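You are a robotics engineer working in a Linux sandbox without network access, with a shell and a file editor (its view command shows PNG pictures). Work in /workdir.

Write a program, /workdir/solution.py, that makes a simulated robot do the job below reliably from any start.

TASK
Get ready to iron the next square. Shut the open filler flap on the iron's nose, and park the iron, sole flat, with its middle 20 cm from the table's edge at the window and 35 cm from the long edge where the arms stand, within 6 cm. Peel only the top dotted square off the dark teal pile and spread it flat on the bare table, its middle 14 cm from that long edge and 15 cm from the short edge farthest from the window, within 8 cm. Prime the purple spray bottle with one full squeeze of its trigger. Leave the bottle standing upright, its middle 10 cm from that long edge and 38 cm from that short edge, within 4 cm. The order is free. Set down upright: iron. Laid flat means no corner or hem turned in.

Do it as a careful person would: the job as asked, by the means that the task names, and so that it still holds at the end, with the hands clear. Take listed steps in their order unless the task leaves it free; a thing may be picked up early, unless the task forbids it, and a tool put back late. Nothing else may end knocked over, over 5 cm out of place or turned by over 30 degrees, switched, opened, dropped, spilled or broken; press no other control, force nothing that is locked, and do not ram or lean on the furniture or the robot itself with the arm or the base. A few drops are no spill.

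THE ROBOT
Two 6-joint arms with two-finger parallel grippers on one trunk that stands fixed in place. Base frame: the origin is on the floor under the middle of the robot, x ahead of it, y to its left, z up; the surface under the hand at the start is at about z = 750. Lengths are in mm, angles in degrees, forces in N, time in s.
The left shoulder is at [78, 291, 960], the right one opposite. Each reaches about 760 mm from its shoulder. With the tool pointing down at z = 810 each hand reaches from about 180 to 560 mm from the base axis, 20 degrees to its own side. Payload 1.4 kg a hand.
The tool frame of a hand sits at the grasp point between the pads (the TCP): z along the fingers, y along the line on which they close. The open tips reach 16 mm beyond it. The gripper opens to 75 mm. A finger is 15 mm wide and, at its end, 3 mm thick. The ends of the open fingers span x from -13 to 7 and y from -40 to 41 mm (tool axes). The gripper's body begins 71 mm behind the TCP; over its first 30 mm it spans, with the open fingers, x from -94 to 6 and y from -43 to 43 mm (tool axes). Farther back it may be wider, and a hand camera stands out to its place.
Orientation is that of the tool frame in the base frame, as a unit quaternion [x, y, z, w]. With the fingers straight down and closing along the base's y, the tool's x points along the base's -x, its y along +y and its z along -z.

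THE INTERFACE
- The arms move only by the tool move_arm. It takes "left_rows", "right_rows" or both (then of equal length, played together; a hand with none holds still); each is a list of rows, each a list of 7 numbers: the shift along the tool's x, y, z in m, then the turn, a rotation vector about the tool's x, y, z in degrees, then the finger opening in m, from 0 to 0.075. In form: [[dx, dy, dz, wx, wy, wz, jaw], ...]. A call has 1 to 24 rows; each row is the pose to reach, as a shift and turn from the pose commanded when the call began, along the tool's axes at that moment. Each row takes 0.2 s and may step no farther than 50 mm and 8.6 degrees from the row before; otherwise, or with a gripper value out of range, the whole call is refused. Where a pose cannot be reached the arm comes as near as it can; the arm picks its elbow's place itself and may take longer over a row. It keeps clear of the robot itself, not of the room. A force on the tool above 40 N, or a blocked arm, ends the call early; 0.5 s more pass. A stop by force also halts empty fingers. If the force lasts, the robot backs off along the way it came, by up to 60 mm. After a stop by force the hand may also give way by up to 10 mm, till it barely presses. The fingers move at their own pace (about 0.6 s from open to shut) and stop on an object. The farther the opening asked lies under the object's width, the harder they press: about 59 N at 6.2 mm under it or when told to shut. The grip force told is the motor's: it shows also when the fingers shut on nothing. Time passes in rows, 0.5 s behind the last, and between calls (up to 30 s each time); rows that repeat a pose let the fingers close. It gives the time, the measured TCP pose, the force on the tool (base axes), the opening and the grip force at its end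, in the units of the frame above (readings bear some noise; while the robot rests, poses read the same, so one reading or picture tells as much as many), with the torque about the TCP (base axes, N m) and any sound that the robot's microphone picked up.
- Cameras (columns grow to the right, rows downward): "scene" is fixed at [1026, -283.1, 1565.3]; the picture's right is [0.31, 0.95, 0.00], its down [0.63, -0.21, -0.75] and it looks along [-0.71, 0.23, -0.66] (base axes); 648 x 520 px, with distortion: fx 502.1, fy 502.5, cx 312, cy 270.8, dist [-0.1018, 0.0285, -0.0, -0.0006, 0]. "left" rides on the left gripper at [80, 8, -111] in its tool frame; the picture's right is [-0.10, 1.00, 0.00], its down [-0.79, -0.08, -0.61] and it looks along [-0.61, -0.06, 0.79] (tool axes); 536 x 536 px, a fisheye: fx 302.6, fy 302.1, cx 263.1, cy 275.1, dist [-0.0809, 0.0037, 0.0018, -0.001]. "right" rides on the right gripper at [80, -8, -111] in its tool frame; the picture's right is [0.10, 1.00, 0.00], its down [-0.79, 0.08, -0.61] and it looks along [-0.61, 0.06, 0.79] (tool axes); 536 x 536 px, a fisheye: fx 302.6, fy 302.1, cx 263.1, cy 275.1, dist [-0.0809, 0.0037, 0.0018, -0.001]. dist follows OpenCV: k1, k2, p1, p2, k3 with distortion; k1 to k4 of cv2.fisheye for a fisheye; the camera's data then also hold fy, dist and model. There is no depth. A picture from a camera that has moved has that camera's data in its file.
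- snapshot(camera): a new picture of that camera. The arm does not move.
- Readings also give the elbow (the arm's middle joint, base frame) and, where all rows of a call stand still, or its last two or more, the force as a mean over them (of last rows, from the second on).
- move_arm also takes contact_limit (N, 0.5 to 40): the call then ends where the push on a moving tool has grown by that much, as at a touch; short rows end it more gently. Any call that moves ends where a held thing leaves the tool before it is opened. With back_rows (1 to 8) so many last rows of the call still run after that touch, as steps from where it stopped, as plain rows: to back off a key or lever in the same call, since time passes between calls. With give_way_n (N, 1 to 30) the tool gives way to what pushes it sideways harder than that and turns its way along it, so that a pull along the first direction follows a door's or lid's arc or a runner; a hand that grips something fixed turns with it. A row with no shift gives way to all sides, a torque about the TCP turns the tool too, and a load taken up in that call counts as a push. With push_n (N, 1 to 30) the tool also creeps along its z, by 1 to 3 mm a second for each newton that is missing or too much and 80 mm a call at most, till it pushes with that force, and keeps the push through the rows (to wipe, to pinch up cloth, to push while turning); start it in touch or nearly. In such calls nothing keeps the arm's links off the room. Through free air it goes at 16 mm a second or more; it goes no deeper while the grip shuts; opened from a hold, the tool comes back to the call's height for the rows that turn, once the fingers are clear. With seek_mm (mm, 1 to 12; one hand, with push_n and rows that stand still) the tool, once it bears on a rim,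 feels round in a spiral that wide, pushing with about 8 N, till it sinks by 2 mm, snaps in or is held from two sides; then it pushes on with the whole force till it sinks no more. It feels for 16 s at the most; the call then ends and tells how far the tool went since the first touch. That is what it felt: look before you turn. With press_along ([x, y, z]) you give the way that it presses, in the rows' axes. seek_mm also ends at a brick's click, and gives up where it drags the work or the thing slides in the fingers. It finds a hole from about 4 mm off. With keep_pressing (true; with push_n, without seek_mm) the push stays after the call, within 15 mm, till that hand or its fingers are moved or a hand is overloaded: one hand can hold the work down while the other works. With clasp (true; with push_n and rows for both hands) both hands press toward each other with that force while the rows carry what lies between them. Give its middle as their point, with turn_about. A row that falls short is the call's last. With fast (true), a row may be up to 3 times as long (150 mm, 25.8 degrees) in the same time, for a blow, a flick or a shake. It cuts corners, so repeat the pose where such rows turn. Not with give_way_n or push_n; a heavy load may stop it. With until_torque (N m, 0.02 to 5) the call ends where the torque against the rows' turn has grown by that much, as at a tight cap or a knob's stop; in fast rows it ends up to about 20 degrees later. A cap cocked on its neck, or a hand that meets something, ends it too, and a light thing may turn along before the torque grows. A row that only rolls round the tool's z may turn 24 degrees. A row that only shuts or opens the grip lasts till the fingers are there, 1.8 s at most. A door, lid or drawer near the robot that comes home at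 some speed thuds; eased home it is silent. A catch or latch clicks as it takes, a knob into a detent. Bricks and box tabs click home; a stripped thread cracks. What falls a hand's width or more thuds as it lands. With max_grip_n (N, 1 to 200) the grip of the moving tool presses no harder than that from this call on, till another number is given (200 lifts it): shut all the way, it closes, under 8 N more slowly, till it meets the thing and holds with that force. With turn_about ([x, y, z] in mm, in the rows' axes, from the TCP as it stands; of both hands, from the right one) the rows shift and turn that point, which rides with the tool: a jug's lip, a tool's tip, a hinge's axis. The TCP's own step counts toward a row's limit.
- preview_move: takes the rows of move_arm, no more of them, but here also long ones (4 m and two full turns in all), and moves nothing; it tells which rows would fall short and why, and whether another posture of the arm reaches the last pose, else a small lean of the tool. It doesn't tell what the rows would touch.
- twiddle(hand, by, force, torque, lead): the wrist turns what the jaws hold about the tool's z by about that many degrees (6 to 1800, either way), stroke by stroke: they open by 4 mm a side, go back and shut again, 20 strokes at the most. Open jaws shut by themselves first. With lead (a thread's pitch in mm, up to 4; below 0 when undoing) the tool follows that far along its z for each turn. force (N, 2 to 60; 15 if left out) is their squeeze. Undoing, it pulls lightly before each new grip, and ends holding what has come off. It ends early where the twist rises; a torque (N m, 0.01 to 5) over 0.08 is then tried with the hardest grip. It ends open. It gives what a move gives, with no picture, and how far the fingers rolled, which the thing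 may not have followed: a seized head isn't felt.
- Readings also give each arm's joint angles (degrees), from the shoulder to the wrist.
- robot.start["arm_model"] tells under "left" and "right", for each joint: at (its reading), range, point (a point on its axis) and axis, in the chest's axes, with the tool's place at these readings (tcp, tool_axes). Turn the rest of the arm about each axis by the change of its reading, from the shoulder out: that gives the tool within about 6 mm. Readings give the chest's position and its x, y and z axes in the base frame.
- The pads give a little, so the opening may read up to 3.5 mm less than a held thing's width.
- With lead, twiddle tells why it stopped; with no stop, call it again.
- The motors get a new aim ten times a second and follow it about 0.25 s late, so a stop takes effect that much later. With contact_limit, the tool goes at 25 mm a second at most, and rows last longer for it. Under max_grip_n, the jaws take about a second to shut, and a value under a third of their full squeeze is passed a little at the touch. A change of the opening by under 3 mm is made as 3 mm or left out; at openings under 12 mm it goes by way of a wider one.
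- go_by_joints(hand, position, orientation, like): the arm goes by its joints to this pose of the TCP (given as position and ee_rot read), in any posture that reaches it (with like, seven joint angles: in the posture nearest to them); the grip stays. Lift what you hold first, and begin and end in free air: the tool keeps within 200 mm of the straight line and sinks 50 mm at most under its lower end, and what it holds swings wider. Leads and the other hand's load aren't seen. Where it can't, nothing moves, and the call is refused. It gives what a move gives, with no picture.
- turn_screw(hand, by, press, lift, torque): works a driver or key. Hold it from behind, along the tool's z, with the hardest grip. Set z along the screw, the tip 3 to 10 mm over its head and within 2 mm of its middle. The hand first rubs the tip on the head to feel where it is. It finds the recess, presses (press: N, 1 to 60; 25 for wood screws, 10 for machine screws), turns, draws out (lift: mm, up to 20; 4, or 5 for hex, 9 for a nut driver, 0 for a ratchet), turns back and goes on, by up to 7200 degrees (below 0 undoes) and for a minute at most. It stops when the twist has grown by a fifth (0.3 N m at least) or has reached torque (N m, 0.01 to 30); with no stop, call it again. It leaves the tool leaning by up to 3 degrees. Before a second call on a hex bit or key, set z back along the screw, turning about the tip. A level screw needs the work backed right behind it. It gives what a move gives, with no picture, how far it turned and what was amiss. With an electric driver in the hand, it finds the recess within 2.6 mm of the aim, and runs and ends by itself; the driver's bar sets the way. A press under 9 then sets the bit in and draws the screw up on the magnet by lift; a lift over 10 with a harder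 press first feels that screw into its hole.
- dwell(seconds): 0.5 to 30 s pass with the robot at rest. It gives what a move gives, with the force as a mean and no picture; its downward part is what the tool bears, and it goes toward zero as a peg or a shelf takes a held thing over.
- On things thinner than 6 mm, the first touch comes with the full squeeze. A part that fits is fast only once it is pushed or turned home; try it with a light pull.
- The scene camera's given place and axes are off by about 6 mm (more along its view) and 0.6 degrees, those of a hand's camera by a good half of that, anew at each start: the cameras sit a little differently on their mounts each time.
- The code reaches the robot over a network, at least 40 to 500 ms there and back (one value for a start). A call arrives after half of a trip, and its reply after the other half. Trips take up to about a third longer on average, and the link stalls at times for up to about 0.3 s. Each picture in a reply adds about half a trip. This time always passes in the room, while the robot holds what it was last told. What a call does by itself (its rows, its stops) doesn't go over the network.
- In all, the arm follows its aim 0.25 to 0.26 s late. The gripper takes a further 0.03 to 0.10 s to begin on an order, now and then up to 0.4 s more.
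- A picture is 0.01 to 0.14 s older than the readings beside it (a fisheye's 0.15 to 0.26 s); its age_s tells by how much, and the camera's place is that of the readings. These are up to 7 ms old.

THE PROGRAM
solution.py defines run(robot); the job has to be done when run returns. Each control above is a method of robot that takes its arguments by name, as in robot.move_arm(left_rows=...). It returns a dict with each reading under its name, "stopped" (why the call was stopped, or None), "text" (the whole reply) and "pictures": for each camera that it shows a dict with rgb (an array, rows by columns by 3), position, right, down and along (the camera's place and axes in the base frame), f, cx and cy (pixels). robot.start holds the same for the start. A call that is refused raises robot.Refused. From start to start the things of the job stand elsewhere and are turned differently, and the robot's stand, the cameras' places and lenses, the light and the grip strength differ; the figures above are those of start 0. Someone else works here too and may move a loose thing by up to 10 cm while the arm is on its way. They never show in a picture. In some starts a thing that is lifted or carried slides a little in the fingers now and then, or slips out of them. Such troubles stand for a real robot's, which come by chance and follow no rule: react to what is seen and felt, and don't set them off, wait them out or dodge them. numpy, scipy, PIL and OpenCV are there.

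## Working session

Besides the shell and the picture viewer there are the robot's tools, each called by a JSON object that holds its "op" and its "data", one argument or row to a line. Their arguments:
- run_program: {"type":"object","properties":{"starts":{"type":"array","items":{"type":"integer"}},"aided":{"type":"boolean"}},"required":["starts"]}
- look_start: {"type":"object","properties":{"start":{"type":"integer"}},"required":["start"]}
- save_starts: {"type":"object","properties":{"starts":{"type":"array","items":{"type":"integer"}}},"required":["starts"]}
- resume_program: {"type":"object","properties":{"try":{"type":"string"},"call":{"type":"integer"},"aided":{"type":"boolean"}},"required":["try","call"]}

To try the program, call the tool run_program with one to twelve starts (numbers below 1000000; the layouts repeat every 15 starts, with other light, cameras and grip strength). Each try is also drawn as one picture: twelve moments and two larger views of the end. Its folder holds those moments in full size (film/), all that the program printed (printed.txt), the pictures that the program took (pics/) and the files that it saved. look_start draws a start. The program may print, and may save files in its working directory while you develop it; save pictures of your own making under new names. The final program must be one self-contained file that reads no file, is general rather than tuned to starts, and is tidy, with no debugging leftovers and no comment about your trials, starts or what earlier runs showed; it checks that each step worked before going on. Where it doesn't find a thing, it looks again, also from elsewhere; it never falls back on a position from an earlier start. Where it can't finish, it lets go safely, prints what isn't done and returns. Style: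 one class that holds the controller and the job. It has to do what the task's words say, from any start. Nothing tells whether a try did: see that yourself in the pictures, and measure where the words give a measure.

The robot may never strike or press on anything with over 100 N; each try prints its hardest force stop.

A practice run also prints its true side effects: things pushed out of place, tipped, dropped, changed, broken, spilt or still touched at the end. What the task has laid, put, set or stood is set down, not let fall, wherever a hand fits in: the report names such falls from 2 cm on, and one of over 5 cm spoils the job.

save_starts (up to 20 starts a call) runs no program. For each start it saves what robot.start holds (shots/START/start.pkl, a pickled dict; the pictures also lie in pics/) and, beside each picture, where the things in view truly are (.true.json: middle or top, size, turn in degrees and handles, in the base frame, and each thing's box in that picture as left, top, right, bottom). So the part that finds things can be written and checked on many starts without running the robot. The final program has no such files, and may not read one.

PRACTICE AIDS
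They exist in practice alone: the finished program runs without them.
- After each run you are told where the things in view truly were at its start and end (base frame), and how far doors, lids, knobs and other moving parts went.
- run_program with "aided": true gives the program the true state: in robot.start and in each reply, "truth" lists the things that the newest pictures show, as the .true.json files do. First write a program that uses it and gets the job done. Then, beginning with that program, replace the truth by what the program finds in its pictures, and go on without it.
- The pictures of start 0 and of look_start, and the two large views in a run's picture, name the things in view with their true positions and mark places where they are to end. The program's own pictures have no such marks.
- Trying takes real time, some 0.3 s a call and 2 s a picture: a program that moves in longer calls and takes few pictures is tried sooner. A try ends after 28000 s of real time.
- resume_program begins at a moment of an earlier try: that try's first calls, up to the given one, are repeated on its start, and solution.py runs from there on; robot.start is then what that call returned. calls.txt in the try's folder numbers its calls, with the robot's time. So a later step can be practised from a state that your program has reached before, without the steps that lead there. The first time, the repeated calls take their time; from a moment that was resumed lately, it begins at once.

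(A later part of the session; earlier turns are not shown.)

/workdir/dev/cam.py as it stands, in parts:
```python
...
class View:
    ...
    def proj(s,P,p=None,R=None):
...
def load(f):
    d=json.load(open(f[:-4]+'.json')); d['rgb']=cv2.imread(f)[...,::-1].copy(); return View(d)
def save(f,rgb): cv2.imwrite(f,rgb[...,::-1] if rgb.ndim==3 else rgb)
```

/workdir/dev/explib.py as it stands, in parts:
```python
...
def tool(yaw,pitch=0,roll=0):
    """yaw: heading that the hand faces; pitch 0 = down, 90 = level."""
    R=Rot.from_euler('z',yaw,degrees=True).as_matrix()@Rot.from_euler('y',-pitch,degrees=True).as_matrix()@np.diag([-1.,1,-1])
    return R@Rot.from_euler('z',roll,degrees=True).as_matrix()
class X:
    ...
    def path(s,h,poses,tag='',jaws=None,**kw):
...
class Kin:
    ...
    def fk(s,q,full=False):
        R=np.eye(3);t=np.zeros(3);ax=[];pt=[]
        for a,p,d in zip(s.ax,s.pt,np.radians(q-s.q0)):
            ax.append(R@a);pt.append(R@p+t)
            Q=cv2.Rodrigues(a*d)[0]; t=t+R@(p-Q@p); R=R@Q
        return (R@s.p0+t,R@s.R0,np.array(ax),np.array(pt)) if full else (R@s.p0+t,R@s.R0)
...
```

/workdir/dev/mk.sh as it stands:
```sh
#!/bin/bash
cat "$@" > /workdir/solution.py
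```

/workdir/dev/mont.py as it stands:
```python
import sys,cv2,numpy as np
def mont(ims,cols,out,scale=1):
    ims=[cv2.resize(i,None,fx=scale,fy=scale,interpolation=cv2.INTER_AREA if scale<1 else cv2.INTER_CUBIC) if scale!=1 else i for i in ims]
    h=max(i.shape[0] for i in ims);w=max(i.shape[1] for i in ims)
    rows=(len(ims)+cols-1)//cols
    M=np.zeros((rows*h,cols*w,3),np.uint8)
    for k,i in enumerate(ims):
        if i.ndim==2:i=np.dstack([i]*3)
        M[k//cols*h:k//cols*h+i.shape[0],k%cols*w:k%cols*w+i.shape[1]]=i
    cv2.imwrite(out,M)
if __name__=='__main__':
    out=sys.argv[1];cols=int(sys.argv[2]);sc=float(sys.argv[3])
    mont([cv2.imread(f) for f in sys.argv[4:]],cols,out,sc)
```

{"op": "run_program", "data": {
  "starts": [0,1,4,13],
  "aided": true
}}

```text
start 0: the program ran to its end; ended at 53 s after 44 calls; force stops 0; side effects: none; picture: runs/005_start0/film.png
truly, at the start (base frame, mm): iron filler flap middle [400.0, -196.0, 874.0], turned to 78.2 degrees (shut 0.0, open 100.0); iron middle [334.0, -213.0, 813.0], turned -166.0 degrees; white table top [687.0, -75.0, 750.0], turned -90.0 degrees; top dotted square middle [516.0, 157.0, 755.0], its own corners [[378.0, 244.0, 754.0], [410.0, 43.0, 755.0], [650.0, 68.0, 755.0], [629.0, 275.0, 753.0]], 100% lying open; table front corner top [290.0, 400.0, 750.0], turned -90.0 degrees; small spray bottle trigger middle [333.0, 38.0, 930.0], turned to -0.0 degrees (shut 0.0, open 20.0); small spray bottle middle [327.0, 68.0, 862.0], turned 102.0 degrees; iron steam button middle [339.0, -220.0, 868.0], slid to -0.0 (shut 0.0, open 5.0); iron spray button middle [334.0, -204.0, 868.0], slid to -0.0 (shut 0.0, open 5.0); iron heat dial middle [292.0, -224.0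, 815.0], turned to 0.0 degrees (shut 0.0, open 270.0); iron steam knob middle [362.0, -206.0, 867.0], turned to 0.0 degrees (shut 0.0, open 90.0); pale napkin middle [329.0, -264.0, 754.0], its own corners [[208.0, -172.0, 754.0], [220.0, -377.0, 755.0], [451.0, -357.0, 754.0], [436.0, -149.0, 754.0]], 100% lying open; dotted square middle [515.0, 163.0, 753.0], its own corners [[394.0, 265.0, 752.0], [413.0, 37.0, 754.0], [650.0, 62.0, 753.0], [603.0, 286.0, 752.0]], 100% lying open; dotted square middle [517.0, 155.0, 754.0], its own corners [[380.0, 243.0, 753.0], [410.0, 39.0, 754.0], [651.0, 63.0, 754.0], [628.0, 274.0, 752.0]], 100% lying open; dotted square middle [515.0, 162.0, 752.0], its own corners [[394.0, 266.0, 751.0], [417.0, 31.0, 752.0], [653.0, 62.0, 752.0], [598.0, 289.0, 751.0]], 100% lying open; dotted square middle [516.0, 152.0, 752.0], its own corners [[380.0, 243.0, 751.0], [408.0, 29.0, 752.0], [648.0, 60.0, 751.0], [627.0, 274.0, 751.0]], 100% lying open
truly, at the end (base frame, mm): iron filler flap middle [400.0, -196.0, 874.0], turned to 78.2 degrees (shut 0.0, open 100.0); iron middle [334.0, -213.0, 813.0], turned -166.0 degrees; white table top [687.0, -75.0, 750.0], turned -90.0 degrees; top dotted square middle [516.0, 157.0, 755.0], its own corners [[378.0, 244.0, 754.0], [410.0, 43.0, 755.0], [650.0, 68.0, 755.0], [629.0, 275.0, 753.0]], 100% lying open; table front corner top [290.0, 400.0, 750.0], turned -90.0 degrees; small spray bottle trigger middle [333.0, 38.0, 930.0], turned to -0.0 degrees (shut 0.0, open 20.0); small spray bottle middle [327.0, 68.0, 862.0], turned 102.0 degrees; iron steam button middle [339.0, -220.0, 868.0], slid to -0.0 (shut 0.0, open 5.0); iron spray button middle [334.0, -204.0, 868.0], slid to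 -0.0 (shut 0.0, open 5.0); iron steam knob middle [362.0, -206.0, 867.0], turned to 0.0 degrees (shut 0.0, open 90.0); iron heat dial middle [292.0, -224.0, 815.0], turned to 0.0 degrees (shut 0.0, open 270.0); pale napkin middle [329.0, -264.0, 754.0], its own corners [[208.0, -172.0, 754.0], [220.0, -377.0, 755.0], [451.0, -357.0, 754.0], [436.0, -149.0, 754.0]], 100% lying open; striped blanket middle [547.0, -356.0, 752.0], its own corners [[187.0, 0.0, 752.0], [212.0, -719.0, 750.0], [901.0, -711.0, 752.0], [884.0, 7.0, 752.0]], 100% lying open; dotted square middle [515.0, 166.0, 751.0], its own corners [[393.0, 270.0, 750.0], [416.0, 35.0, 751.0], [652.0, 67.0, 751.0], [601.0, 292.0, 750.0]], 100% lying open; dotted square middle [515.0, 163.0, 753.0], its own corners [[394.0, 265.0, 752.0], [413.0, 37.0, 754.0], [650.0, 62.0, 753.0], [603.0, 286.0, 752.0]], 100% lying open; dotted square middle [515.0, 162.0, 752.0], its own corners [[394.0, 266.0, 751.0], [417.0, 31.0, 752.0], [653.0, 62.0, 752.0], [598.0, 289.0, 751.0]], 100% lying open
truly, parts that move: iron filler flap turns from 0 (shut) to 100 (open) degrees: 78.2 at the start, 78.2 to 78.2 on the way, 78.2 at the end; small spray bottle trigger turns from 0 (shut) to 20 (open) degrees: -0 at the start, -0 to -0 on the way, -0 at the end; iron steam button slides from 0 (shut) to 5 (open) mm: -0 at the start, -0 to -0 on the way, -0 at the end; iron spray button slides from 0 (shut) to 5 (open) mm: -0 at the start, -0 to -0 on the way, -0 at the end; iron heat dial turns from 0 (shut) to 270 (open) degrees: 0 at the start, 0 to 0 on the way, 0 at the end; iron steam knob turns from 0 (shut) to 90 (open) degrees: 0 at the start, 0 to 0 on the way, 0 at the end
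9.6] err [ 1.  -1.2 -0.4] rerr [-0.1 -0.3 -0.2] F [-1.1, 0.7, -1.1] w 74.9 0.0 q [21.3, 3.7, 0.0, 104.8, 70.7, 85.2, -82.5] None
i6 t 22.2 right p [ 335.  -221.7  959.4] err [ 1.  -8.7 -0.6] rerr [   4.5  -18.4 -143.2] F [-4.6, -2.4, -2.6] w 74.9 0.0 q [21.6, 4.6, 0.0, 103.8, 78.3, 86.4, -117.6] None
   !! ['right hand out of reach, approached as far as the arm can: row 5 (row 5: joint 6 at its end (1 is at the shoulder); short by 1.0 mm and 3.0 degrees)', "right joints allow a turn about the tool's z of: [250.0, 0.0]"]
skip i7 430
skip i8 431
skip i9 430
sR3 t 27.2 right p [ 332.7 -475.5 1001.6] err [2.7 4.5 1.6] rerr [-0.  -0.4  0.7] F [-1.3, 1.6, -1.3] w 74.9 0.1 q [-30.2, 15.8, 0.0, 80.8, 78.7, 87.2, -30.8] None
sL2 t 29.8 left p [ 328.8  198.9 1039.1] err [-1.2 -1.1 -0.9] rerr [-0.5 -0.1 -0.3] F [-2.6, 1.8, -2.2] w 74.9 0.1 q [20.4, 0.5, 0.0, 89.9, 75.3, 94.7, 19.6] None
b1 t 32.1 left p [ 346.    70.5 1030.4] err [-1.   2.5  0.4] rerr [ 0.3 -0.3  0.4] F [-3.3, 2.9, -3.9] w 74.9 0.0 q [38.6, 23.8, 0.0, 63.0, 83.2, 91.9, 8.7] None
b2 t 34.9 left p [ 328.9   68.7 1017.5] err [ 1.9  0.7 -2.5] rerr [0.4 0.2 0.4] F [4.3, -3.1, 2.3] w 74.9 0.0 q [42.7, 22.0, 0.0, 68.8, 83.1, 85.6, -34.5] None
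b3 t 36.9 left p [ 326.7   67.5 1037.2] err [-0.3 -0.5 -2.8] rerr [ 0.6  0.4 -0.5] F [2.4, -3.2, 2.3] w 74.9 0.1 q [41.1, 16.6, 0.0, 71.4, 78.5, 85.2, -18.8] None
b4 t 38.9 left p [ 277.2  154.8 1029.1] err [ 0.2  0.2 -0.9] rerr [0.9 0.4 0.3] F [2.4, -0.8, 1.8] w 74.9 0.1 q [30.9, -12.7, 0.0, 105.0, 66.2, 78.7, -26.7] None
b5 t 40.9 left p [277.7 154.7 939.7] err [ 0.7  0.1 -0.3] rerr [0.3 0.4 0.1] F [4.2, -3.2, 2.3] w 74.9 0.1 q [24.5, -24.6, 0.0, 138.1, 32.6, 68.4, -28.5] None
b6 t 42.7 left p [289.8 133.6 931.3] err [0.3 0.6 1.3] rerr [0.5 0.1 0.1] F [1.6, -1.9, 1.0] w 74.9 0.0 q [24.4, -25.9, 0.0, 146.1, 16.0, 64.0, -24.9] None
b7 t 44.9 left p [326.1 159.4 930.5] err [-0.9  1.4  0.5] rerr [ 0.3 -0.1  0.1] F [-4.4, -0.7, -0.8] w 74.9 0.0 q [14.4, -1.1, 0.0, 119.8, 49.4, 51.8, -71.4] None
b8 t 46.7 left p [329.2 168.3 863.6] err [2.2 0.3 3.6] rerr [-0.7 -0.5 -0. ] F [-1.4, 1.2, 1.9] w 74.9 0.1 q [17.6, 5.6, 0.0, 126.8, 37.0, 61.1, -69.8] None
b9 t 48.9 left p [325.8 216.2 996.4] err [-1.2 -1.8 -3.6] rerr [-0.2  0.9 -0.7] F [-0.3, -0.6, -0.5] w 74.9 0.0 q [15.0, -4.1, 0.0, 104.1, 66.5, 75.5, -43.8] None
sL3 t 51.9 left p [ 331.   419.7 1040.4] err [ 1.  -0.3  0.4] rerr [-0.  -0.2 -0.6] F [-3.6, -2.0, -2.4] w 74.9 0.1 q [-23.9, 2.7, 0.0, 87.1, 76.3, 83.7, -23.8] None

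start 1: the program ran to its end; ended at 50 s after 44 calls; force stops 0; side effects: none; picture: runs/005_start1/film.png
truly, at the start (base frame, mm): iron filler flap middle [436.0, -172.0, 875.0], turned to 78.3 degrees (shut 0.0, open 100.0); iron middle [374.0, -200.0, 813.0], turned -156.0 degrees; white table top [788.0, 25.0, 750.0], turned -90.0 degrees; top dotted square middle [616.0, 257.0, 755.0], its own corners [[478.0, 344.0, 754.0], [510.0, 143.0, 755.0], [750.0, 168.0, 755.0], [729.0, 375.0, 753.0]], 100% lying open; table front corner top [390.0, 500.0, 750.0], turned -90.0 degrees; small spray bottle trigger middle [376.0, 206.0, 930.0], turned to -0.0 degrees (shut 0.0, open 20.0); small spray bottle middle [407.0, 211.0, 862.0], turned 9.0 degrees; iron steam button middle [380.0, -207.0, 868.0], slid to -0.0 (shut 0.0, open 5.0); iron heat dial middle [335.0, -218.0, 814.0], turned to 0.0 degrees (shut 0.0, open 270.0); iron spray button middle [373.0, -191.0, 868.0], slid to -0.0 (shut 0.0, open 5.0); iron steam knob middle [401.0, -188.0, 867.0], turned to 0.0 degrees (shut 0.0, open 90.0); pale napkin middle [428.0, -184.0, 755.0], its own corners [[296.0, -107.0, 754.0], [342.0, -310.0, 756.0], [558.0, -263.0, 754.0], [521.0, -57.0, 754.0]], 100% lying open; dotted square middle [616.0, 252.0, 752.0], its own corners [[480.0, 343.0, 751.0], [508.0, 129.0, 752.0], [748.0, 160.0, 751.0], [727.0, 374.0, 751.0]], 100% lying open; dotted square middle [615.0, 263.0, 753.0], its own corners [[494.0, 365.0, 752.0], [513.0, 137.0, 754.0], [750.0, 162.0, 753.0], [703.0, 386.0, 752.0]], 100% lying open; dotted square middle [617.0, 255.0, 754.0], its own corners [[481.0, 343.0, 753.0], [510.0, 139.0, 754.0], [751.0, 163.0, 754.0], [728.0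, 374.0, 752.0]], 100% lying open; dotted square middle [615.0, 262.0, 752.0], its own corners [[494.0, 366.0, 751.0], [517.0, 131.0, 752.0], [753.0, 162.0, 752.0], [698.0, 389.0, 751.0]], 100% lying open
truly, at the end (base frame, mm): iron filler flap middle [436.0, -172.0, 875.0], turned to 78.3 degrees (shut 0.0, open 100.0); iron middle [374.0, -200.0, 813.0], turned -156.0 degrees; white table top [788.0, 25.0, 750.0], turned -90.0 degrees; top dotted square middle [616.0, 257.0, 755.0], its own corners [[478.0, 344.0, 754.0], [510.0, 143.0, 755.0], [750.0, 168.0, 755.0], [729.0, 375.0, 753.0]], 100% lying open; table front corner top [390.0, 500.0, 750.0], turned -90.0 degrees; small spray bottle trigger middle [376.0, 206.0, 930.0], turned to -0.0 degrees (shut 0.0, open 20.0); small spray bottle middle [407.0, 211.0, 862.0], turned 9.0 degrees; iron steam button middle [380.0, -207.0, 868.0], slid to -0.0 (shut 0.0, open 5.0); iron spray button middle [373.0, -191.0, 868.0], slid to -0.0 (shut 0.0, open 5.0); iron heat dial middle [335.0, -218.0, 814.0], turned to 0.0 degrees (shut 0.0, open 270.0); iron steam knob middle [401.0, -188.0, 867.0], turned to 0.0 degrees (shut 0.0, open 90.0); pale napkin middle [428.0, -184.0, 755.0], its own corners [[296.0, -107.0, 754.0], [342.0, -310.0, 756.0], [558.0, -263.0, 754.0], [521.0, -57.0, 754.0]], 100% lying open; dotted square middle [615.0, 263.0, 753.0], its own corners [[494.0, 365.0, 752.0], [513.0, 137.0, 754.0], [750.0, 162.0, 753.0], [703.0, 386.0, 752.0]], 100% lying open; dotted square middle [616.0, 266.0, 751.0], its own corners [[493.0, 370.0, 750.0], [516.0, 135.0, 751.0], [752.0, 167.0, 751.0], [701.0, 392.0, 750.0]], 100% lying open; dotted square middle [615.0, 262.0, 752.0], its own corners [[494.0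, 366.0, 751.0], [517.0, 131.0, 752.0], [753.0, 162.0, 752.0], [698.0, 389.0, 751.0]], 100% lying open; dotted square middle [617.0, 255.0, 754.0], its own corners [[481.0, 343.0, 753.0], [510.0, 139.0, 754.0], [751.0, 163.0, 754.0], [728.0, 374.0, 752.0]], 100% lying open
truly, parts that move: iron filler flap turns from 0 (shut) to 100 (open) degrees: 78.3 at the start, 78.3 to 78.3 on the way, 78.3 at the end; small spray bottle trigger turns from 0 (shut) to 20 (open) degrees: -0 at the start, -0 to -0 on the way, -0 at the end; iron steam button slides from 0 (shut) to 5 (open) mm: -0 at the start, -0 to -0 on the way, -0 at the end; iron heat dial turns from 0 (shut) to 270 (open) degrees: 0 at the start, 0 to 0 on the way, 0 at the end; iron spray button slides from 0 (shut) to 5 (open) mm: -0 at the start, -0 to -0 on the way, -0 at the end; iron steam knob turns from 0 (shut) to 90 (open) degrees: 0 at the start, 0 to 0 on the way, 0 at the end
59.9] err [-0.2 -0.8 -0.1] rerr [-0.1 -0.2 -0.5] F [0.8, -0.5, 1.5] w 75.1 0.1 q [21.0, 12.1, 0.0, 95.0, 73.0, 85.2, -92.5] None
i6 t 20.6 right p [ 375.9 -207.1  960.4] err [ 1.9 -7.1  0.4] rerr [   8.7  -18.4 -154. ] F [-2.1, -1.2, -1.1] w 75.1 0.0 q [21.4, 12.6, 0.0, 94.3, 78.1, 86.4, -117.1] None
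   !! ['right hand out of reach, approached as far as the arm can: row 4 (row 4: joint 6 at its end (1 is at the shoulder); short by 1.0 mm and 6.0 degrees)', "right joints allow a turn about the tool's z of: [240.0, 0.0]"]
skip i7 474
skip i8 474
skip i9 473
sR3 t 25.5 right p [ 333.9 -477.7 1000.9] err [3.9 2.3 0.9] rerr [-0.2 -0.2  1.3] F [-2.6, 1.6, -1.2] w 75.1 0.0 q [-30.2, 16.4, 0.0, 80.3, 78.8, 87.6, -31.4] None
sL2 t 28.0 left p [ 328.7  198.7 1040.1] err [-1.3 -1.3  0.1] rerr [-0.2 -0.1 -0.1] F [-3.1, 2.4, -3.7] w 75.1 0.0 q [20.6, 0.7, 0.0, 89.3, 75.8, 95.0, 19.8] None
b1 t 30.0 left p [ 425.1  208.8 1032.2] err [-1.9 -2.2  2.2] rerr [ 0.2 -0.3  0.4] F [-5.7, 1.2, -2.8] w 75.1 0.1 q [14.7, 26.5, 0.0, 58.7, 84.9, 87.7, -14.8] None
b2 t 32.3 left p [ 408.3  208.8 1017.7] err [ 1.3 -2.2 -2.3] rerr [ 0.   0.8 -0.6] F [4.8, -1.6, 1.8] w 75.1 0.1 q [13.4, 24.0, 0.0, 65.9, 83.4, 92.7, 21.6] None
b3 t 35.4 left p [ 407.5  212.1 1034. ] err [ 0.5  1.1 -6. ] rerr [0.7 0.9 0.8] F [-0.6, 0.2, -1.6] w 75.1 0.0 q [14.3, 19.0, 0.0, 68.7, 82.5, 79.9, -44.0] None
b4 t 37.2 left p [ 357.7  297.1 1027.9] err [ 0.7 -0.5 -2.1] rerr [0.3 0.5 0.4] F [2.3, 0.5, 1.9] w 75.1 0.1 q [-4.5, 0.5, 0.0, 92.7, 75.8, 68.0, -62.0] None
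b5 t 39.1 left p [358.7 297.  940.5] err [ 1.7 -0.6  0.5] rerr [0.2 0.6 0.4] F [3.3, -0.5, 1.4] w 75.1 0.1 q [-12.8, -3.0, 0.0, 119.3, 50.0, 52.5, -67.6] None
b6 t 40.8 left p [370.9 276.6 930.8] err [1.4 0.6 0.8] rerr [ 0.7 -0.1 -0.3] F [1.7, 1.2, 1.7] w 75.1 0.0 q [-13.1, -3.1, 0.0, 125.5, 38.7, 43.4, -65.4] None
b7 t 42.8 left p [404.4 301.4 931.7] err [-2.6  0.4  1.7] rerr [-0.3 -0.2  0.6] F [-3.6, -0.9, -0.8] w 75.1 0.0 q [-12.4, 21.3, 0.0, 92.9, 75.4, 50.7, -105.4] None
b8 t 44.5 left p [409.7 314.4 864.5] err [2.7 3.4 4.5] rerr [-0.1 -0.9 -0.1] F [0.5, 1.4, 1.2] w 75.1 0.1 q [-9.8, 23.6, 0.0, 103.0, 58.1, 60.2, -101.3] None
b9 t 46.6 left p [406.4 359.5 995.6] err [-0.6 -1.5 -4.4] rerr [-0.4  0.5 -0.5] F [0.9, -0.9, -1.5] w 75.1 0.0 q [-12.3, 15.4, 0.0, 82.4, 76.6, 70.7, -71.6] None
sL3 t 49.4 left p [ 331.3  418.8 1038.2] err [ 1.3 -1.2 -1.8] rerr [-0.   0.2 -0.6] F [0.8, -1.0, -0.4] w 75.1 0.1 q [-23.7, 3.0, 0.0, 87.4, 76.1, 83.9, -23.6] None

start 4: the program ran to its end; ended at 50 s after 48 calls; force stops 0; side effects: none; picture: runs/005_start4/film.png
truly, at the start (base frame, mm): iron filler flap middle [396.0, -130.0, 874.0], turned to 78.4 degrees (shut 0.0, open 100.0); iron middle [384.0, -198.0, 813.0], turned -99.0 degrees; white table top [737.0, -75.0, 750.0], turned -90.0 degrees; top dotted square middle [566.0, 157.0, 755.0], its own corners [[428.0, 244.0, 754.0], [460.0, 43.0, 755.0], [700.0, 68.0, 755.0], [679.0, 275.0, 753.0]], 100% lying open; table front corner top [340.0, 400.0, 750.0], turned -90.0 degrees; small spray bottle trigger middle [308.0, 58.0, 930.0], turned to -0.0 degrees (shut 0.0, open 20.0); small spray bottle middle [336.0, 70.0, 862.0], turned 22.0 degrees; iron heat dial middle [377.0, -241.0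, 815.0], turned to 0.0 degrees (shut 0.0, open 270.0); iron spray button middle [377.0, -193.0, 868.0], slid to -0.0 (shut 0.0, open 5.0); iron steam button middle [394.0, -196.0, 868.0], slid to -0.0 (shut 0.0, open 5.0); pale napkin middle [394.0, -263.0, 755.0], its own corners [[274.0, -180.0, 755.0], [304.0, -366.0, 755.0], [507.0, -361.0, 754.0], [497.0, -151.0, 755.0]], 91% lying open; iron steam knob middle [390.0, -168.0, 866.0], turned to 0.0 degrees (shut 0.0, open 90.0); dotted square middle [565.0, 163.0, 753.0], its own corners [[444.0, 265.0, 752.0], [463.0, 37.0, 754.0], [700.0, 62.0, 753.0], [653.0, 286.0, 752.0]], 100% lying open; dotted square middle [565.0, 162.0, 752.0], its own corners [[444.0, 266.0, 751.0], [467.0, 31.0, 752.0], [703.0, 62.0, 752.0], [648.0, 289.0, 751.0]], 100% lying open; dotted square middle [567.0, 155.0, 754.0], its own corners [[430.0, 243.0, 753.0], [460.0, 39.0, 754.0], [701.0, 63.0, 754.0], [678.0, 274.0, 752.0]], 100% lying open; dotted square middle [566.0, 152.0, 752.0], its own corners [[430.0, 243.0, 751.0], [458.0, 29.0, 752.0], [698.0, 60.0, 751.0], [677.0, 274.0, 751.0]], 100% lying open
truly, at the end (base frame, mm): iron filler flap middle [396.0, -130.0, 874.0], turned to 78.4 degrees (shut 0.0, open 100.0); iron middle [384.0, -198.0, 813.0], turned -99.0 degrees; white table top [737.0, -75.0, 750.0], turned -90.0 degrees; top dotted square middle [566.0, 157.0, 755.0], its own corners [[428.0, 244.0, 754.0], [460.0, 43.0, 755.0], [700.0, 68.0, 755.0], [679.0, 275.0, 753.0]], 100% lying open; table front corner top [340.0, 400.0, 750.0], turned -90.0 degrees; small spray bottle trigger middle [308.0, 58.0, 930.0], turned to -0.0 degrees (shut 0.0, open 20.0); small spray bottle middle [336.0, 70.0, 862.0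], turned 22.0 degrees; iron heat dial middle [377.0, -241.0, 815.0], turned to 0.0 degrees (shut 0.0, open 270.0); iron spray button middle [377.0, -193.0, 868.0], slid to -0.0 (shut 0.0, open 5.0); iron steam button middle [394.0, -196.0, 868.0], slid to -0.0 (shut 0.0, open 5.0); pale napkin middle [394.0, -263.0, 755.0], its own corners [[274.0, -180.0, 755.0], [304.0, -366.0, 755.0], [507.0, -361.0, 754.0], [497.0, -151.0, 755.0]], 91% lying open; iron steam knob middle [390.0, -168.0, 866.0], turned to 0.0 degrees (shut 0.0, open 90.0); striped blanket middle [598.0, -355.0, 752.0], its own corners [[239.0, 1.0, 752.0], [263.0, -717.0, 750.0], [950.0, -711.0, 752.0], [936.0, 7.0, 752.0]], 100% lying open; dotted square middle [565.0, 166.0, 751.0], its own corners [[443.0, 270.0, 750.0], [466.0, 35.0, 751.0], [702.0, 67.0, 751.0], [651.0, 292.0, 750.0]], 100% lying open; dotted square middle [565.0, 163.0, 753.0], its own corners [[444.0, 265.0, 752.0], [463.0, 37.0, 754.0], [700.0, 62.0, 753.0], [653.0, 286.0, 752.0]], 100% lying open; dotted square middle [565.0, 162.0, 752.0], its own corners [[444.0, 266.0, 751.0], [467.0, 31.0, 752.0], [703.0, 62.0, 752.0], [648.0, 289.0, 751.0]], 100% lying open
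truly, parts that move: iron filler flap turns from 0 (shut) to 100 (open) degrees: 78.4 at the start, 78.4 to 78.4 on the way, 78.4 at the end; small spray bottle trigger turns from 0 (shut) to 20 (open) degrees: -0 at the start, -0 to -0 on the way, -0 at the end; iron heat dial turns from 0 (shut) to 270 (open) degrees: 0 at the start, 0 to 0 on the way, 0 at the end; iron spray button slides from 0 (shut) to 5 (open) mm: -0 at the start, -0 to -0 on the way, -0 at the end; iron steam button slides from 0 (shut) to 5 (open) mm: -0 at the start, -0 to -0 on the way, -0 at the end; iron steam knob turns from 0 (shut) to 90 (open) degrees: 0 at the start, 0 to 0 on the way, 0 at the end
75.0 0.0 q [15.0, 21.0, 0.0, 83.3, 70.9, 91.5, 23.1] None
i6 t 21.3 right p [ 384.1 -197.7  959. ] err [ 0.1  0.3 -1. ] rerr [0.4 0.2 0.3] F [4.1, 1.1, 0.6] w 75.0 0.0 q [18.5, 7.1, 0.0, 101.4, 53.7, 98.6, 25.9] None
i7 t 23.1 right p [ 276.5 -181.3  931.2] err [ 1.1 -0.5  1.2] rerr [0.5 0.2 0.3] F [3.1, 1.2, 1.8] w 75.0 0.1 q [30.6, -11.8, 0.0, 125.8, 50.3, 102.0, 37.7] None
i8 t 24.7 right p [ 276.4 -179.7  851.8] err [1.  1.1 1.8] rerr [ 0.8 -0.4  0.3] F [0.5, -0.6, 2.5] w 75.0 0.0 q [31.1, -5.3, 0.0, 139.8, 29.2, 102.2, 38.2] None
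i9 t 26.5 right p [ 271.3 -180.7  955.1] err [-4.1  0.1 -4.9] rerr [0.1 0.8 0.3] F [1.3, 0.2, -2.3] w 75.0 0.2 q [31.5, -12.7, 0.0, 120.8, 57.0, 102.3, 38.5] None
sR3 t 29.3 right p [ 329.2 -478.9 1001.1] err [-0.8  1.1  1.1] rerr [ 0.  -0.2 -0.1] F [-2.9, 2.0, -2.5] w 75.0 0.0 q [-31.0, 15.8, 0.0, 81.0, 78.8, 87.4, -30.7] None
sL2 t 31.6 left p [ 328.8  201.  1037.8] err [-1.2  1.  -2.2] rerr [-0.4  0.1 -0.2] F [-3.2, 1.6, -2.3] w 75.0 0.0 q [20.0, 0.4, 0.0, 90.1, 75.2, 94.6, 19.4] None
b1 t 33.7 left p [ 356.1   73.3 1030.7] err [0.1 3.3 0.7] rerr [-0.2 -0.5  0.6] F [-5.1, 3.5, -3.3] w 75.0 0.0 q [37.2, 25.1, 0.0, 61.2, 83.3, 91.6, 7.7] None
skip b2 5
b3 t 35.7 left p [ 337.1   70.5 1037.3] err [ 1.1  0.5 -2.7] rerr [0.5 0.3 0.5] F [2.5, -1.2, 1.9] w 75.0 0.0 q [39.7, 17.9, 0.0, 69.8, 78.7, 85.2, -19.2] None
b4 t 37.5 left p [ 285.   155.  1029.9] err [-1.  -1.6 -0.1] rerr [0.2 0.1 0.3] F [2.6, -1.7, 2.9] w 75.0 0.1 q [29.7, -11.6, 0.0, 104.0, 65.9, 77.9, -27.7] None
b5 t 39.3 left p [285.9 155.2 941.6] err [-0.1 -1.4  1.6] rerr [ 0.3 -0.  -0.1] F [2.2, -1.8, 1.5] w 75.0 0.1 q [23.5, -23.0, 0.0, 136.8, 32.4, 67.7, -29.8] None
b6 t 40.9 left p [299.3 134.9 932.4] err [ 0.8 -0.1  2.4] rerr [ 0.2 -0.2 -0.2] F [0.2, -0.6, 1.3] w 75.0 0.0 q [22.8, -23.7, 0.0, 144.7, 15.6, 62.6, -26.3] None
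b7 t 42.9 left p [332.2 159.8 930. ] err [-3.8 -0.2  0. ] rerr [ 0.1 -0.   0.1] F [-3.0, -0.8, -1.5] w 75.0 0.1 q [13.9, 0.3, 0.0, 118.5, 49.5, 51.5, -71.9] None
b8 t 44.5 left p [336.2 169.  862.7] err [ 0.2 -1.   2.7] rerr [-0.6 -0.4  0.1] F [-0.8, 0.1, 1.6] w 75.0 0.0 q [17.0, 7.1, 0.0, 125.2, 37.3, 61.0, -70.2] None
b9 t 46.5 left p [333.  218.7 994. ] err [-3.  -1.3 -6. ] rerr [-0.2  0.5 -0.4] F [-0.4, -0.3, -3.0] w 75.0 0.1 q [14.1, -3.1, 0.0, 103.7, 65.6, 75.3, -44.4] None
sL3 t 49.3 left p [ 330.1  417.7 1039.4] err [ 0.1 -2.3 -0.6] rerr [-0.1 -0.2 -0.5] F [-2.2, -2.3, -3.2] w 75.0 0.1 q [-23.7, 2.3, 0.0, 87.8, 76.0, 83.8, -23.4] None

start 13: the program ran to its end; ended at 57 s after 50 calls; force stops 0; side effects: none; picture: runs/005_start13/film.png
truly, at the start (base frame, mm): iron filler flap middle [468.0, -190.0, 874.0], turned to 78.2 degrees (shut 0.0, open 100.0); iron middle [426.0, -244.0, 813.0], turned -127.0 degrees; white table top [737.0, -25.0, 750.0], turned -90.0 degrees; top dotted square middle [566.0, 207.0, 755.0], its own corners [[428.0, 294.0, 754.0], [460.0, 93.0, 755.0], [700.0, 118.0, 755.0], [679.0, 325.0, 753.0]], 100% lying open; table front corner top [340.0, 450.0, 750.0], turned -90.0 degrees; small spray bottle trigger middle [353.0, 145.0, 930.0], turned to -0.0 degrees (shut 0.0, open 20.0); small spray bottle middle [372.0, 121.0, 862.0], turned -52.0 degrees; iron heat dial middle [400.0, -279.0, 815.0], turned to 0.0 degrees (shut 0.0, open 270.0); iron steam button middle [435.0, -247.0, 868.0], slid to -0.0 (shut 0.0, open 5.0); iron spray button middle [421.0, -237.0, 868.0], slid to -0.0 (shut 0.0, open 5.0); iron steam knob middle [444.0, -221.0, 867.0], turned to 0.0 degrees (shut 0.0, open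 90.0); pale napkin middle [381.0, -215.0, 754.0], its own corners [[265.0, -114.0, 754.0], [268.0, -324.0, 755.0], [497.0, -315.0, 754.0], [493.0, -107.0, 754.0]], 100% lying open; dotted square middle [565.0, 213.0, 753.0], its own corners [[444.0, 315.0, 752.0], [463.0, 87.0, 754.0], [700.0, 112.0, 753.0], [653.0, 336.0, 752.0]], 100% lying open; dotted square middle [567.0, 205.0, 754.0], its own corners [[430.0, 293.0, 753.0], [460.0, 89.0, 754.0], [701.0, 113.0, 754.0], [678.0, 324.0, 752.0]], 100% lying open; dotted square middle [566.0, 202.0, 752.0], its own corners [[430.0, 293.0, 751.0], [458.0, 79.0, 752.0], [698.0, 110.0, 751.0], [677.0, 324.0, 751.0]], 100% lying open; dotted square middle [565.0, 212.0, 752.0], its own corners [[444.0, 316.0, 751.0], [467.0, 81.0, 752.0], [703.0, 112.0, 752.0], [648.0, 339.0, 751.0]], 100% lying open
truly, at the end (base frame, mm): iron filler flap middle [468.0, -190.0, 874.0], turned to 78.2 degrees (shut 0.0, open 100.0); iron middle [426.0, -244.0, 813.0], turned -127.0 degrees; white table top [737.0, -25.0, 750.0], turned -90.0 degrees; top dotted square middle [566.0, 207.0, 755.0], its own corners [[428.0, 294.0, 754.0], [460.0, 93.0, 755.0], [700.0, 118.0, 755.0], [679.0, 325.0, 753.0]], 100% lying open; table front corner top [340.0, 450.0, 750.0], turned -90.0 degrees; small spray bottle trigger middle [353.0, 145.0, 930.0], turned to -0.0 degrees (shut 0.0, open 20.0); small spray bottle middle [372.0, 121.0, 862.0], turned -52.0 degrees; iron heat dial middle [400.0, -279.0, 815.0], turned to 0.0 degrees (shut 0.0, open 270.0); iron steam button middle [435.0, -247.0, 868.0], slid to -0.0 (shut 0.0, open 5.0); iron spray button middle [421.0, -237.0, 868.0], slid to -0.0 (shut 0.0, open 5.0); iron steam knob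 middle [444.0, -221.0, 867.0], turned to 0.0 degrees (shut 0.0, open 90.0); pale napkin middle [381.0, -215.0, 754.0], its own corners [[265.0, -114.0, 754.0], [268.0, -324.0, 755.0], [497.0, -315.0, 754.0], [493.0, -107.0, 754.0]], 100% lying open; striped blanket middle [597.0, -305.0, 752.0], its own corners [[238.0, 53.0, 752.0], [261.0, -669.0, 750.0], [950.0, -661.0, 752.0], [936.0, 57.0, 752.0]], 100% lying open; dotted square middle [565.0, 213.0, 753.0], its own corners [[444.0, 315.0, 752.0], [463.0, 87.0, 754.0], [700.0, 112.0, 753.0], [653.0, 336.0, 752.0]], 100% lying open; dotted square middle [566.0, 216.0, 751.0], its own corners [[443.0, 320.0, 750.0], [466.0, 85.0, 751.0], [702.0, 117.0, 751.0], [651.0, 342.0, 750.0]], 100% lying open; dotted square middle [565.0, 212.0, 752.0], its own corners [[444.0, 316.0, 751.0], [467.0, 81.0, 752.0], [703.0, 112.0, 752.0], [648.0, 339.0, 751.0]], 100% lying open
truly, parts that move: iron filler flap turns from 0 (shut) to 100 (open) degrees: 78.2 at the start, 78.2 to 78.2 on the way, 78.2 at the end; small spray bottle trigger turns from 0 (shut) to 20 (open) degrees: -0 at the start, -0 to -0 on the way, -0 at the end; iron heat dial turns from 0 (shut) to 270 (open) degrees: 0 at the start, 0 to 0 on the way, 0 at the end; iron steam button slides from 0 (shut) to 5 (open) mm: -0 at the start, -0 to -0 on the way, -0 at the end; iron spray button slides from 0 (shut) to 5 (open) mm: -0 at the start, -0 to -0 on the way, -0 at the end; iron steam knob turns from 0 (shut) to 90 (open) degrees: 0 at the start, 0 to 0 on the way, 0 at the end
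0.5 0.1] F [4.4, -0.2, -0.1] w 75.0 0.1 q [10.3, 15.8, 0.0, 90.7, 60.2, 104.3, 45.5] None
i7 t 25.0 right p [ 337.  -174.   929.1] err [-1.2  3.8 -0.9] rerr [0.  0.6 0.3] F [3.8, 2.6, 0.9] w 75.0 0.0 q [26.9, 4.4, 0.0, 110.7, 56.2, 107.5, 62.1] None
i8 t 26.9 right p [ 337.9 -175.2  853.6] err [-0.3  2.6  3.6] rerr [ 0.6 -0.4  0.1] F [0.0, 0.7, 1.7] w 75.0 0.1 q [26.6, 9.4, 0.0, 123.5, 37.4, 107.5, 62.1] None
i9 t 29.0 right p [ 337.  -176.   953.8] err [-1.2  1.8 -6.2] rerr [0.  0.8 0.3] F [0.3, -0.8, -1.7] w 75.0 0.0 q [26.6, 3.6, 0.0, 105.9, 62.0, 107.5, 62.0] None
sR3 t 32.0 right p [ 328.4 -479.9  999.3] err [-1.6  0.1 -0.7] rerr [-0.3 -0.  -0. ] F [-4.9, 3.2, -2.9] w 75.0 0.0 q [-31.0, 15.6, 0.0, 81.7, 78.2, 87.8, -30.8] None
sL2 t 34.7 left p [ 327.8  199.4 1040.6] err [-2.2 -0.6  0.6] rerr [-0.5  0.1 -0.3] F [-3.6, 1.1, -2.7] w 75.0 0.1 q [20.3, 0.5, 0.0, 89.4, 75.9, 94.6, 19.5] None
b1 t 37.0 left p [ 391.5  122.9 1031.3] err [-0.5  1.9  1.3] rerr [-0.2 -0.5  0.5] F [-3.4, 2.3, -2.6] w 75.0 0.0 q [28.2, 26.0, 0.0, 59.7, 83.8, 89.9, -1.4] None
b2 t 39.0 left p [ 374.4  121.5 1017.1] err [ 2.4  0.5 -2.9] rerr [0.5 0.2 0.7] F [5.0, -2.4, 2.2] w 75.0 0.0 q [30.8, 24.1, 0.0, 65.8, 83.0, 87.4, -20.3] None
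b3 t 40.9 left p [ 372.6  119.7 1037.7] err [ 0.6 -1.3 -2.3] rerr [0.5 0.4 0.1] F [5.4, -4.1, 3.8] w 75.0 0.0 q [30.0, 18.6, 0.0, 68.7, 80.2, 82.9, -29.0] None
b4 t 43.0 left p [ 322.6  207.7 1030.6] err [0.6 0.1 0.6] rerr [0.5 0.2 0.2] F [1.9, -0.4, 2.3] w 75.0 0.0 q [15.3, -7.2, 0.0, 99.9, 69.4, 73.2, -41.9] None
b5 t 45.0 left p [322.4 209.1 940.7] err [0.4 1.5 0.7] rerr [0.5 0.3 0.4] F [3.3, -1.5, 2.7] w 75.0 0.0 q [7.3, -15.8, 0.0, 131.2, 38.0, 59.7, -45.1] None
b6 t 46.9 left p [334.8 187.5 930.8] err [0.3 1.5 0.8] rerr [ 0.7  0.2 -0.2] F [2.8, 0.6, 1.6] w 75.0 0.0 q [7.1, -16.2, 0.0, 138.6, 22.5, 52.7, -41.0] None
b7 t 49.2 left p [370.8 208.9 931.8] err [-1.2 -2.1  1.8] rerr [-0.6  0.1  0. ] F [-2.8, -0.9, -1.0] w 75.0 0.0 q [3.0, 9.4, 0.0, 108.1, 60.0, 49.5, -86.0] None
b8 t 51.0 left p [374.8 221.7 865.2] err [2.8 0.7 5.2] rerr [-0.4 -0.9 -0. ] F [0.0, -0.1, 1.2] w 75.0 0.1 q [5.8, 13.7, 0.0, 116.3, 45.7, 59.8, -83.3] None
b9 t 53.3 left p [371.8 269.9 994.6] err [-0.2 -1.1 -5.4] rerr [-0.3  0.6 -0.8] F [1.1, -0.5, -1.4] w 75.0 0.0 q [2.9, 4.6, 0.0, 95.6, 69.3, 72.7, -56.2] None
sL3 t 56.3 left p [ 330.9  418.7 1039.5] err [ 0.9 -1.3 -0.5] rerr [ 0.1 -0.4 -0.6] F [-1.7, -0.4, -1.3] w 75.0 0.0 q [-23.8, 2.4, 0.0, 87.7, 75.8, 83.8, -23.6] None
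```

```bash
cd /workdir
cat > dev/reg.py <<'E'
import sys; sys.path.insert(0,'/workdir/dev')
from cam import *
from explib import Kin, tool, hd, unit
from mont import mont
RES=3.; GX=np.arange(120,960,RES); GY=np.arange(-780,740,RES)
GRID=np.stack([*np.meshgrid(GX,GY,indexing='ij'),np.full((len(GX),len(GY)),752.)],-1).astype(np.float32)
blur=lambda a,s: cv2.GaussianBlur(a,(0,0),s)
def white_of(v):
    o=v.ortho(250,700,-100,520,6).reshape(-1,3).astype(np.float32)+1
    g=o.mean(1); c=np.log(o/g[:,None]); ok=(np.abs(c).max(1)<0.3)&(g>0.6*np.percentile(g,95))
    if ok.sum()<30: return None
    w=np.median(o[ok],0)
    return w
def features(v,white):
    im=v.rgb.astype(np.float32)/white.astype(np.float32)
    g=im.mean(2); c=(im-g[...,None])/(g[...,None]+0.05)
    v.im=im; v.g=g
    v.ch=np.dstack([c[...,0]-c[...,1],(c[...,0]+c[...,1]-2*c[...,2])*.58]).astype(np.float32)
    cb=blur(v.ch,1.2); sat=np.linalg.norm(cb,axis=2)
    ok=((g>0.55)|((sat>0.35)&(g>0.2)))
    purple=(cb[...,1]<-0.45)&(cb[...,0]>0.0)
    ok&=~cv2.dilate(purple.astype(np.uint8),np.ones((7,7),np.uint8)).astype(bool)
    ok=cv2.morphologyEx(ok.astype(np.uint8),cv2.MORPH_CLOSE,np.ones((3,3),np.uint8))
    v.ok=cv2.erode(ok,np.ones((5,5),np.uint8),borderValue=0)
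def hide(v,pts,margin=4):
    uv=v.proj(pts); uv=uv[np.abs(uv).max(1)<2000]
    if len(uv)<3: return
    h=cv2.convexHull(uv.astype(np.int32)); cv2.fillConvexPoly(v.ok,h,0); cv2.polylines(v.ok,[h],True,0,2*margin)
def ball(c,r): return np.array(c)+r*np.array([[i,j,k] for i in(-1,1) for j in(-1,1) for k in(-1,1)])*0.8
def hide_arm(v,K,q):
    p,R,ax,pt=K.fk(q,True); ch=[pt[1],pt[2],pt[3],pt[5],p]
    for a,b in zip(ch,ch[1:]): hide(v,np.r_[ball(a,55),ball(b,55)])
def ortho(v):
    uv=v.proj(GRID).astype(np.float32)
    f=cv2.remap(blur(v.ch,0.8),uv[...,0],uv[...,1],cv2.INTER_LINEAR); ok=cv2.remap(v.ok,uv[...,0],uv[...,1],cv2.INTER_NEAREST)
    d=GRID-v.p; gsd=(d*d).sum(-1)/(v.f[0]*-d[...,2])
    return f,(ok*(gsd<9)/(1+(gsd/4)**2)).astype(np.float32)
def move(v,x):
    Q=Rot.from_rotvec(x[:3]).as_matrix(); v.x=x.copy(); v.R=Q@v.R0; v.p=v.pivot+x[3:]+Q@(v.p0-v.pivot)
def mosaic(vs):
    os=[ortho(v) for v in vs]; W=sum(w for f,w in os); return sum(f*w[...,None] for f,w in os)/(W[...,None]+1e-6),W
def nblur(f,m,s): return blur(f*m[...,None],s)/(blur(m,s)[...,None]+1e-4)
def search(v,M,W):
    m=(W>0).astype(np.float32); Mb=nblur(M,m,2.5)
    f,w=ortho(v); fb=nblur(f,(w>0).astype(np.float32),2.5)
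    g=sum(np.abs(np.gradient(nblur(f,(w>0).astype(np.float32),6),axis=a)).sum(-1) for a in(0,1))
    pr=(w*(g+0.002)*cv2.erode(m,np.ones((9,9)))).ravel().astype(float)
    idx=np.random.default_rng(0).choice(len(pr),1200,p=pr/pr.sum()); X=GRID.reshape(-1,3)[idx]; F=fb.reshape(-1,2)[idx]
    a=np.radians(np.arange(-7.5,7.6,1.5)); ws=np.stack(np.meshgrid(a,a,a),-1).reshape(-1,3)+v.x[:3]*0
    Q=Rot.from_rotvec(ws).as_matrix(); d=((X-v.p)@v.R)@v.R0.T
    C=v.pivot+Q@(v.p0-v.pivot); D=np.einsum('kij,nj->kni',Q,d)
    Y=C[:,None]+D*((752-C[:,None,2])/np.minimum(D[...,2],-1))[...,None]
    i=((Y[...,0]-GX[0])/RES).astype(np.float32); j=((Y[...,1]-GY[0])/RES).astype(np.float32)
    e=np.linalg.norm(cv2.remap(Mb,j,i,cv2.INTER_LINEAR)-F,axis=-1); k=cv2.remap(m,j,i,cv2.INTER_NEAREST)
    c=np.where(k>0,np.minimum(e,0.5),0.25).mean(1)+0.0003*(np.degrees(ws)**2).sum(1)
    move(v,np.r_[ws[c.argmin()],0,0,0]); return c.min()
def align(vs,fixed=None,scales=(3,3,2,2,1.2,1.2,1.2),verbose=False):
    n=len(vs)
    for s in scales:
        os=[ortho(v) for v in vs]+([fixed] if fixed is not None else [])
        W=sum(w for f,w in os); M=sum(f*w[...,None] for f,w in os)/(W[...,None]+1e-6)
        m=(W>0).astype(np.float32); gx,gy=np.gradient(nblur(M,m,s),RES,axis=(0,1))
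        g2=(gx*gx+gy*gy).sum(-1); g0=(0.25/(2.5*s*RES))**2
        sel=(g2>0.3*g0)&(sum(w>0 for f,w in os)>1); sel[1::2]=False; sel[:,1::2]=False
        X=GRID[sel]; gx=gx[sel]; gy=gy[sel]; nrm=1/np.sqrt(g2[sel]+g0)
        rs=[];wt=[];Js=[]
        for k,(f,w) in enumerate(os):
            mk=(w>0).astype(np.float32); r=np.clip(f-M,-1.5,1.5); r=(nblur(r,mk,s)-nblur(r,mk,5*s))[sel]*nrm[:,None]
            rs.append(r); wt.append((w*(blur(mk,s)>0.9))[sel]/(1+(r*r).sum(1)/(0.5*s*RES)**2)**2)
            if k<n:
                v=vs[k]; d=X-v.p; G=np.stack([gx,gy,-(gx*d[:,:1]+gy*d[:,1:2])/d[:,2:]],-1)*nrm[:,None,None]
                Js.append(-0.8*np.concatenate([np.cross((X-v.pivot)[:,None],G),G],-1))
        wt=np.array(wt)/(12*s); Wt=wt.sum(0)+1e-9; rm=sum(r*w[:,None] for r,w in zip(rs,wt))/Wt[:,None]
        A=np.concatenate([J*w[:,None,None] for J,w in zip(Js,wt)],-1)
        B=(A/np.sqrt(Wt)[:,None,None]).reshape(-1,6*n); H=-B.T@B; b=np.zeros(6*n)
        for k,v in enumerate(vs):
            i=slice(6*k,6*k+6); Ak=A[...,i].reshape(-1,6)
            H[i,i]+=Ak.T@Js[k].reshape(-1,6)+np.diag(v.sig**-2.); b[i]=Ak.T@(rs[k]-rm).ravel()+v.x/v.sig**2
        C=np.linalg.inv(H); dx=-C@b
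        for k,v in enumerate(vs):
            move(v,v.x+dx[6*k:6*k+6]); v.sd=np.sqrt(np.diag(C))[6*k:6*k+6]
        if verbose: print(s,sel.sum(),np.abs(dx.reshape(-1,6)*([57]*3+[1]*3)).max(0))
IRON_BOX=np.array([[f,l*w,z] for f,w,z in[(-129,50,754),(-20,57,754),(70,42,754),(129,5,754),(-129,45,875),(50,25,875),(100,15,900),(100,20,800)] for l in(-1,1)],float)
BOT_BOX=np.array([[f,l,z] for f in(-50,50) for l in(-27,27) for z in(750,975)],float)
def place(P,c,a): return P@Rot.from_euler('z',a,degrees=True).as_matrix().T+np.r_[c[:2],0]
def loadrun(run,only=None):
    L=pickle.load(open(f'/workdir/runs/{run}/log.pkl','rb')); st=L[0][1]; K={h:Kin(st,h) for h in('left','right')}
    T={}
    for tag,res,cmd in L:
        for t in res.get('truth',[]): T.setdefault(t['name'],t)
    vs=[];wh={}
    for tag,res,cmd in L:
        for cam,pic in res['pictures'].items():
            v=View(pic); v.cam=cam; v.tag=tag.split()[-1]; v.x=np.zeros(6); v.res=res
            if cam=='scene': v.pivot=v.p0; v.sig=np.r_[[np.radians(.5)]*3,6,6,6]
            else: v.pivot=np.array(res[cam+'_position']); v.sig=np.r_[[np.radians(3)]*3,5,5,5]; v.q=np.array(res[cam+'_joint angles'])[Kin.IDX]
            if v.tag in('start','sL1','sR2') or cam not in wh:
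                w=white_of(v)
                if w is not None: wh[cam]=w
            vs.append(v)
    for v in vs:
        features(v,wh[v.cam])
        for h in K:
            if v.cam=='scene': hide_arm(v,K[h],np.array(v.res[h+'_joint angles'])[Kin.IDX])
        v.ok0=v.ok.copy()
    return vs,T,K
def remask(v,T):
    v.ok=v.ok0.copy()
    hide(v,place(IRON_BOX,T['iron']['centre'],T['iron']['yaw']+180),6); hide(v,place(BOT_BOX,T['small spray bottle']['centre'],T['small spray bottle']['yaw']),6)
if __name__=='__main__':
    import time
    for run in sys.argv[1:]:
        vs,T,K=loadrun(run); done=[v for v in vs if v.cam=='scene']; t=time.time()
        for v in done: remask(v,T)
        for v in sorted([v for v in vs if v.cam!='scene'],key=lambda v:v.tag[0]!='s'):
            if v.tag[0]=='s' or len(done)<12: M,W=mosaic(done)
            c=search(v,M,W); remask(v,T); align([v],(M,W)); done.append(v)
        print(time.time()-t)
        for v in vs: remask(v,T)
        align(vs,scales=(2,2,1.2,1.2,1.2,1,1))
        for v in vs: print(v.cam,v.tag,np.round(np.degrees(v.x[:3]),1),np.round(v.x[3:],1),'sd',np.round(np.degrees(v.sd[:3]),1))
        pickle.dump([v.x for v in vs],open(f'out/poses_{run}.pkl','wb'))
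        M,W=mosaic(vs); im=np.dstack([128+80*M[...,0],128+80*M[...,1],128*(W>0)]).clip(0,255).astype(np.uint8)
        for n in('top dotted square','pale napkin','striped blanket'):
            for p in T.get(n,{}).get('corners',[]): cv2.drawMarker(im,(int(round((p[1]-GY[0])/RES)),int(round((p[0]-GX[0])/RES))),(0,0,0),cv2.MARKER_CROSS,7)
        save(f'out/map_{run}.png',im)
E
python3 dev/reg.py 005_start0;  python3 dev/mont.py out/m1.png 1 2 out/map_005_start0.png
```

```text
Traceback (most recent call last):
  File "/workdir/dev/reg.py", line 113, in <module>
    vs,T,K=loadrun(run); done=[v for v in vs if v.cam=='scene']; t=time.time()
           ~~~~~~~^^^^^
  File "/workdir/dev/reg.py", line 96, in loadrun
    else: v.pivot=np.array(res[cam+'_position']); v.sig=np.r_[[np.radians(3)]*3,5,5,5]; v.q=np.array(res[cam+'_joint angles'])[Kin.IDX]
                           ~~~^^^^^^^^^^^^^^^^^
KeyError: 'left_position'
[ WARN:0@0.008] global loadsave.cpp:275 findDecoder imread_('out/map_005_start0.png'): can't open/read file: check file path/integrity
Traceback (most recent call last):
  File "/workdir/dev/mont.py", line 13, in <module>
    mont([cv2.imread(f) for f in sys.argv[4:]],cols,out,sc)
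    ~~~~^^^^^^^^^^^^^^^^^^^^^^^^^^^^^^^^^^^^^^^^^^^^^^^^^^^
  File "/workdir/dev/mont.py", line 3, in mont
    ims=[cv2.resize(i,None,fx=scale,fy=scale,interpolation=cv2.INTER_AREA if scale<1 else cv2.INTER_CUBIC) if scale!=1 else i for i in ims]
         ~~~~~~~~~~^^^^^^^^^^^^^^^^^^^^^^^^^^^^^^^^^^^^^^^^^^^^^^^^^^^^^^^^^^^^^^^^^^^^^^^^^^^^^^^^^^^^^^^
cv2.error: OpenCV(4.12.0) /io/opencv/modules/imgproc/src/resize.cpp:4208: error: (-215:Assertion failed) !ssize.empty() in function 'resize'
```

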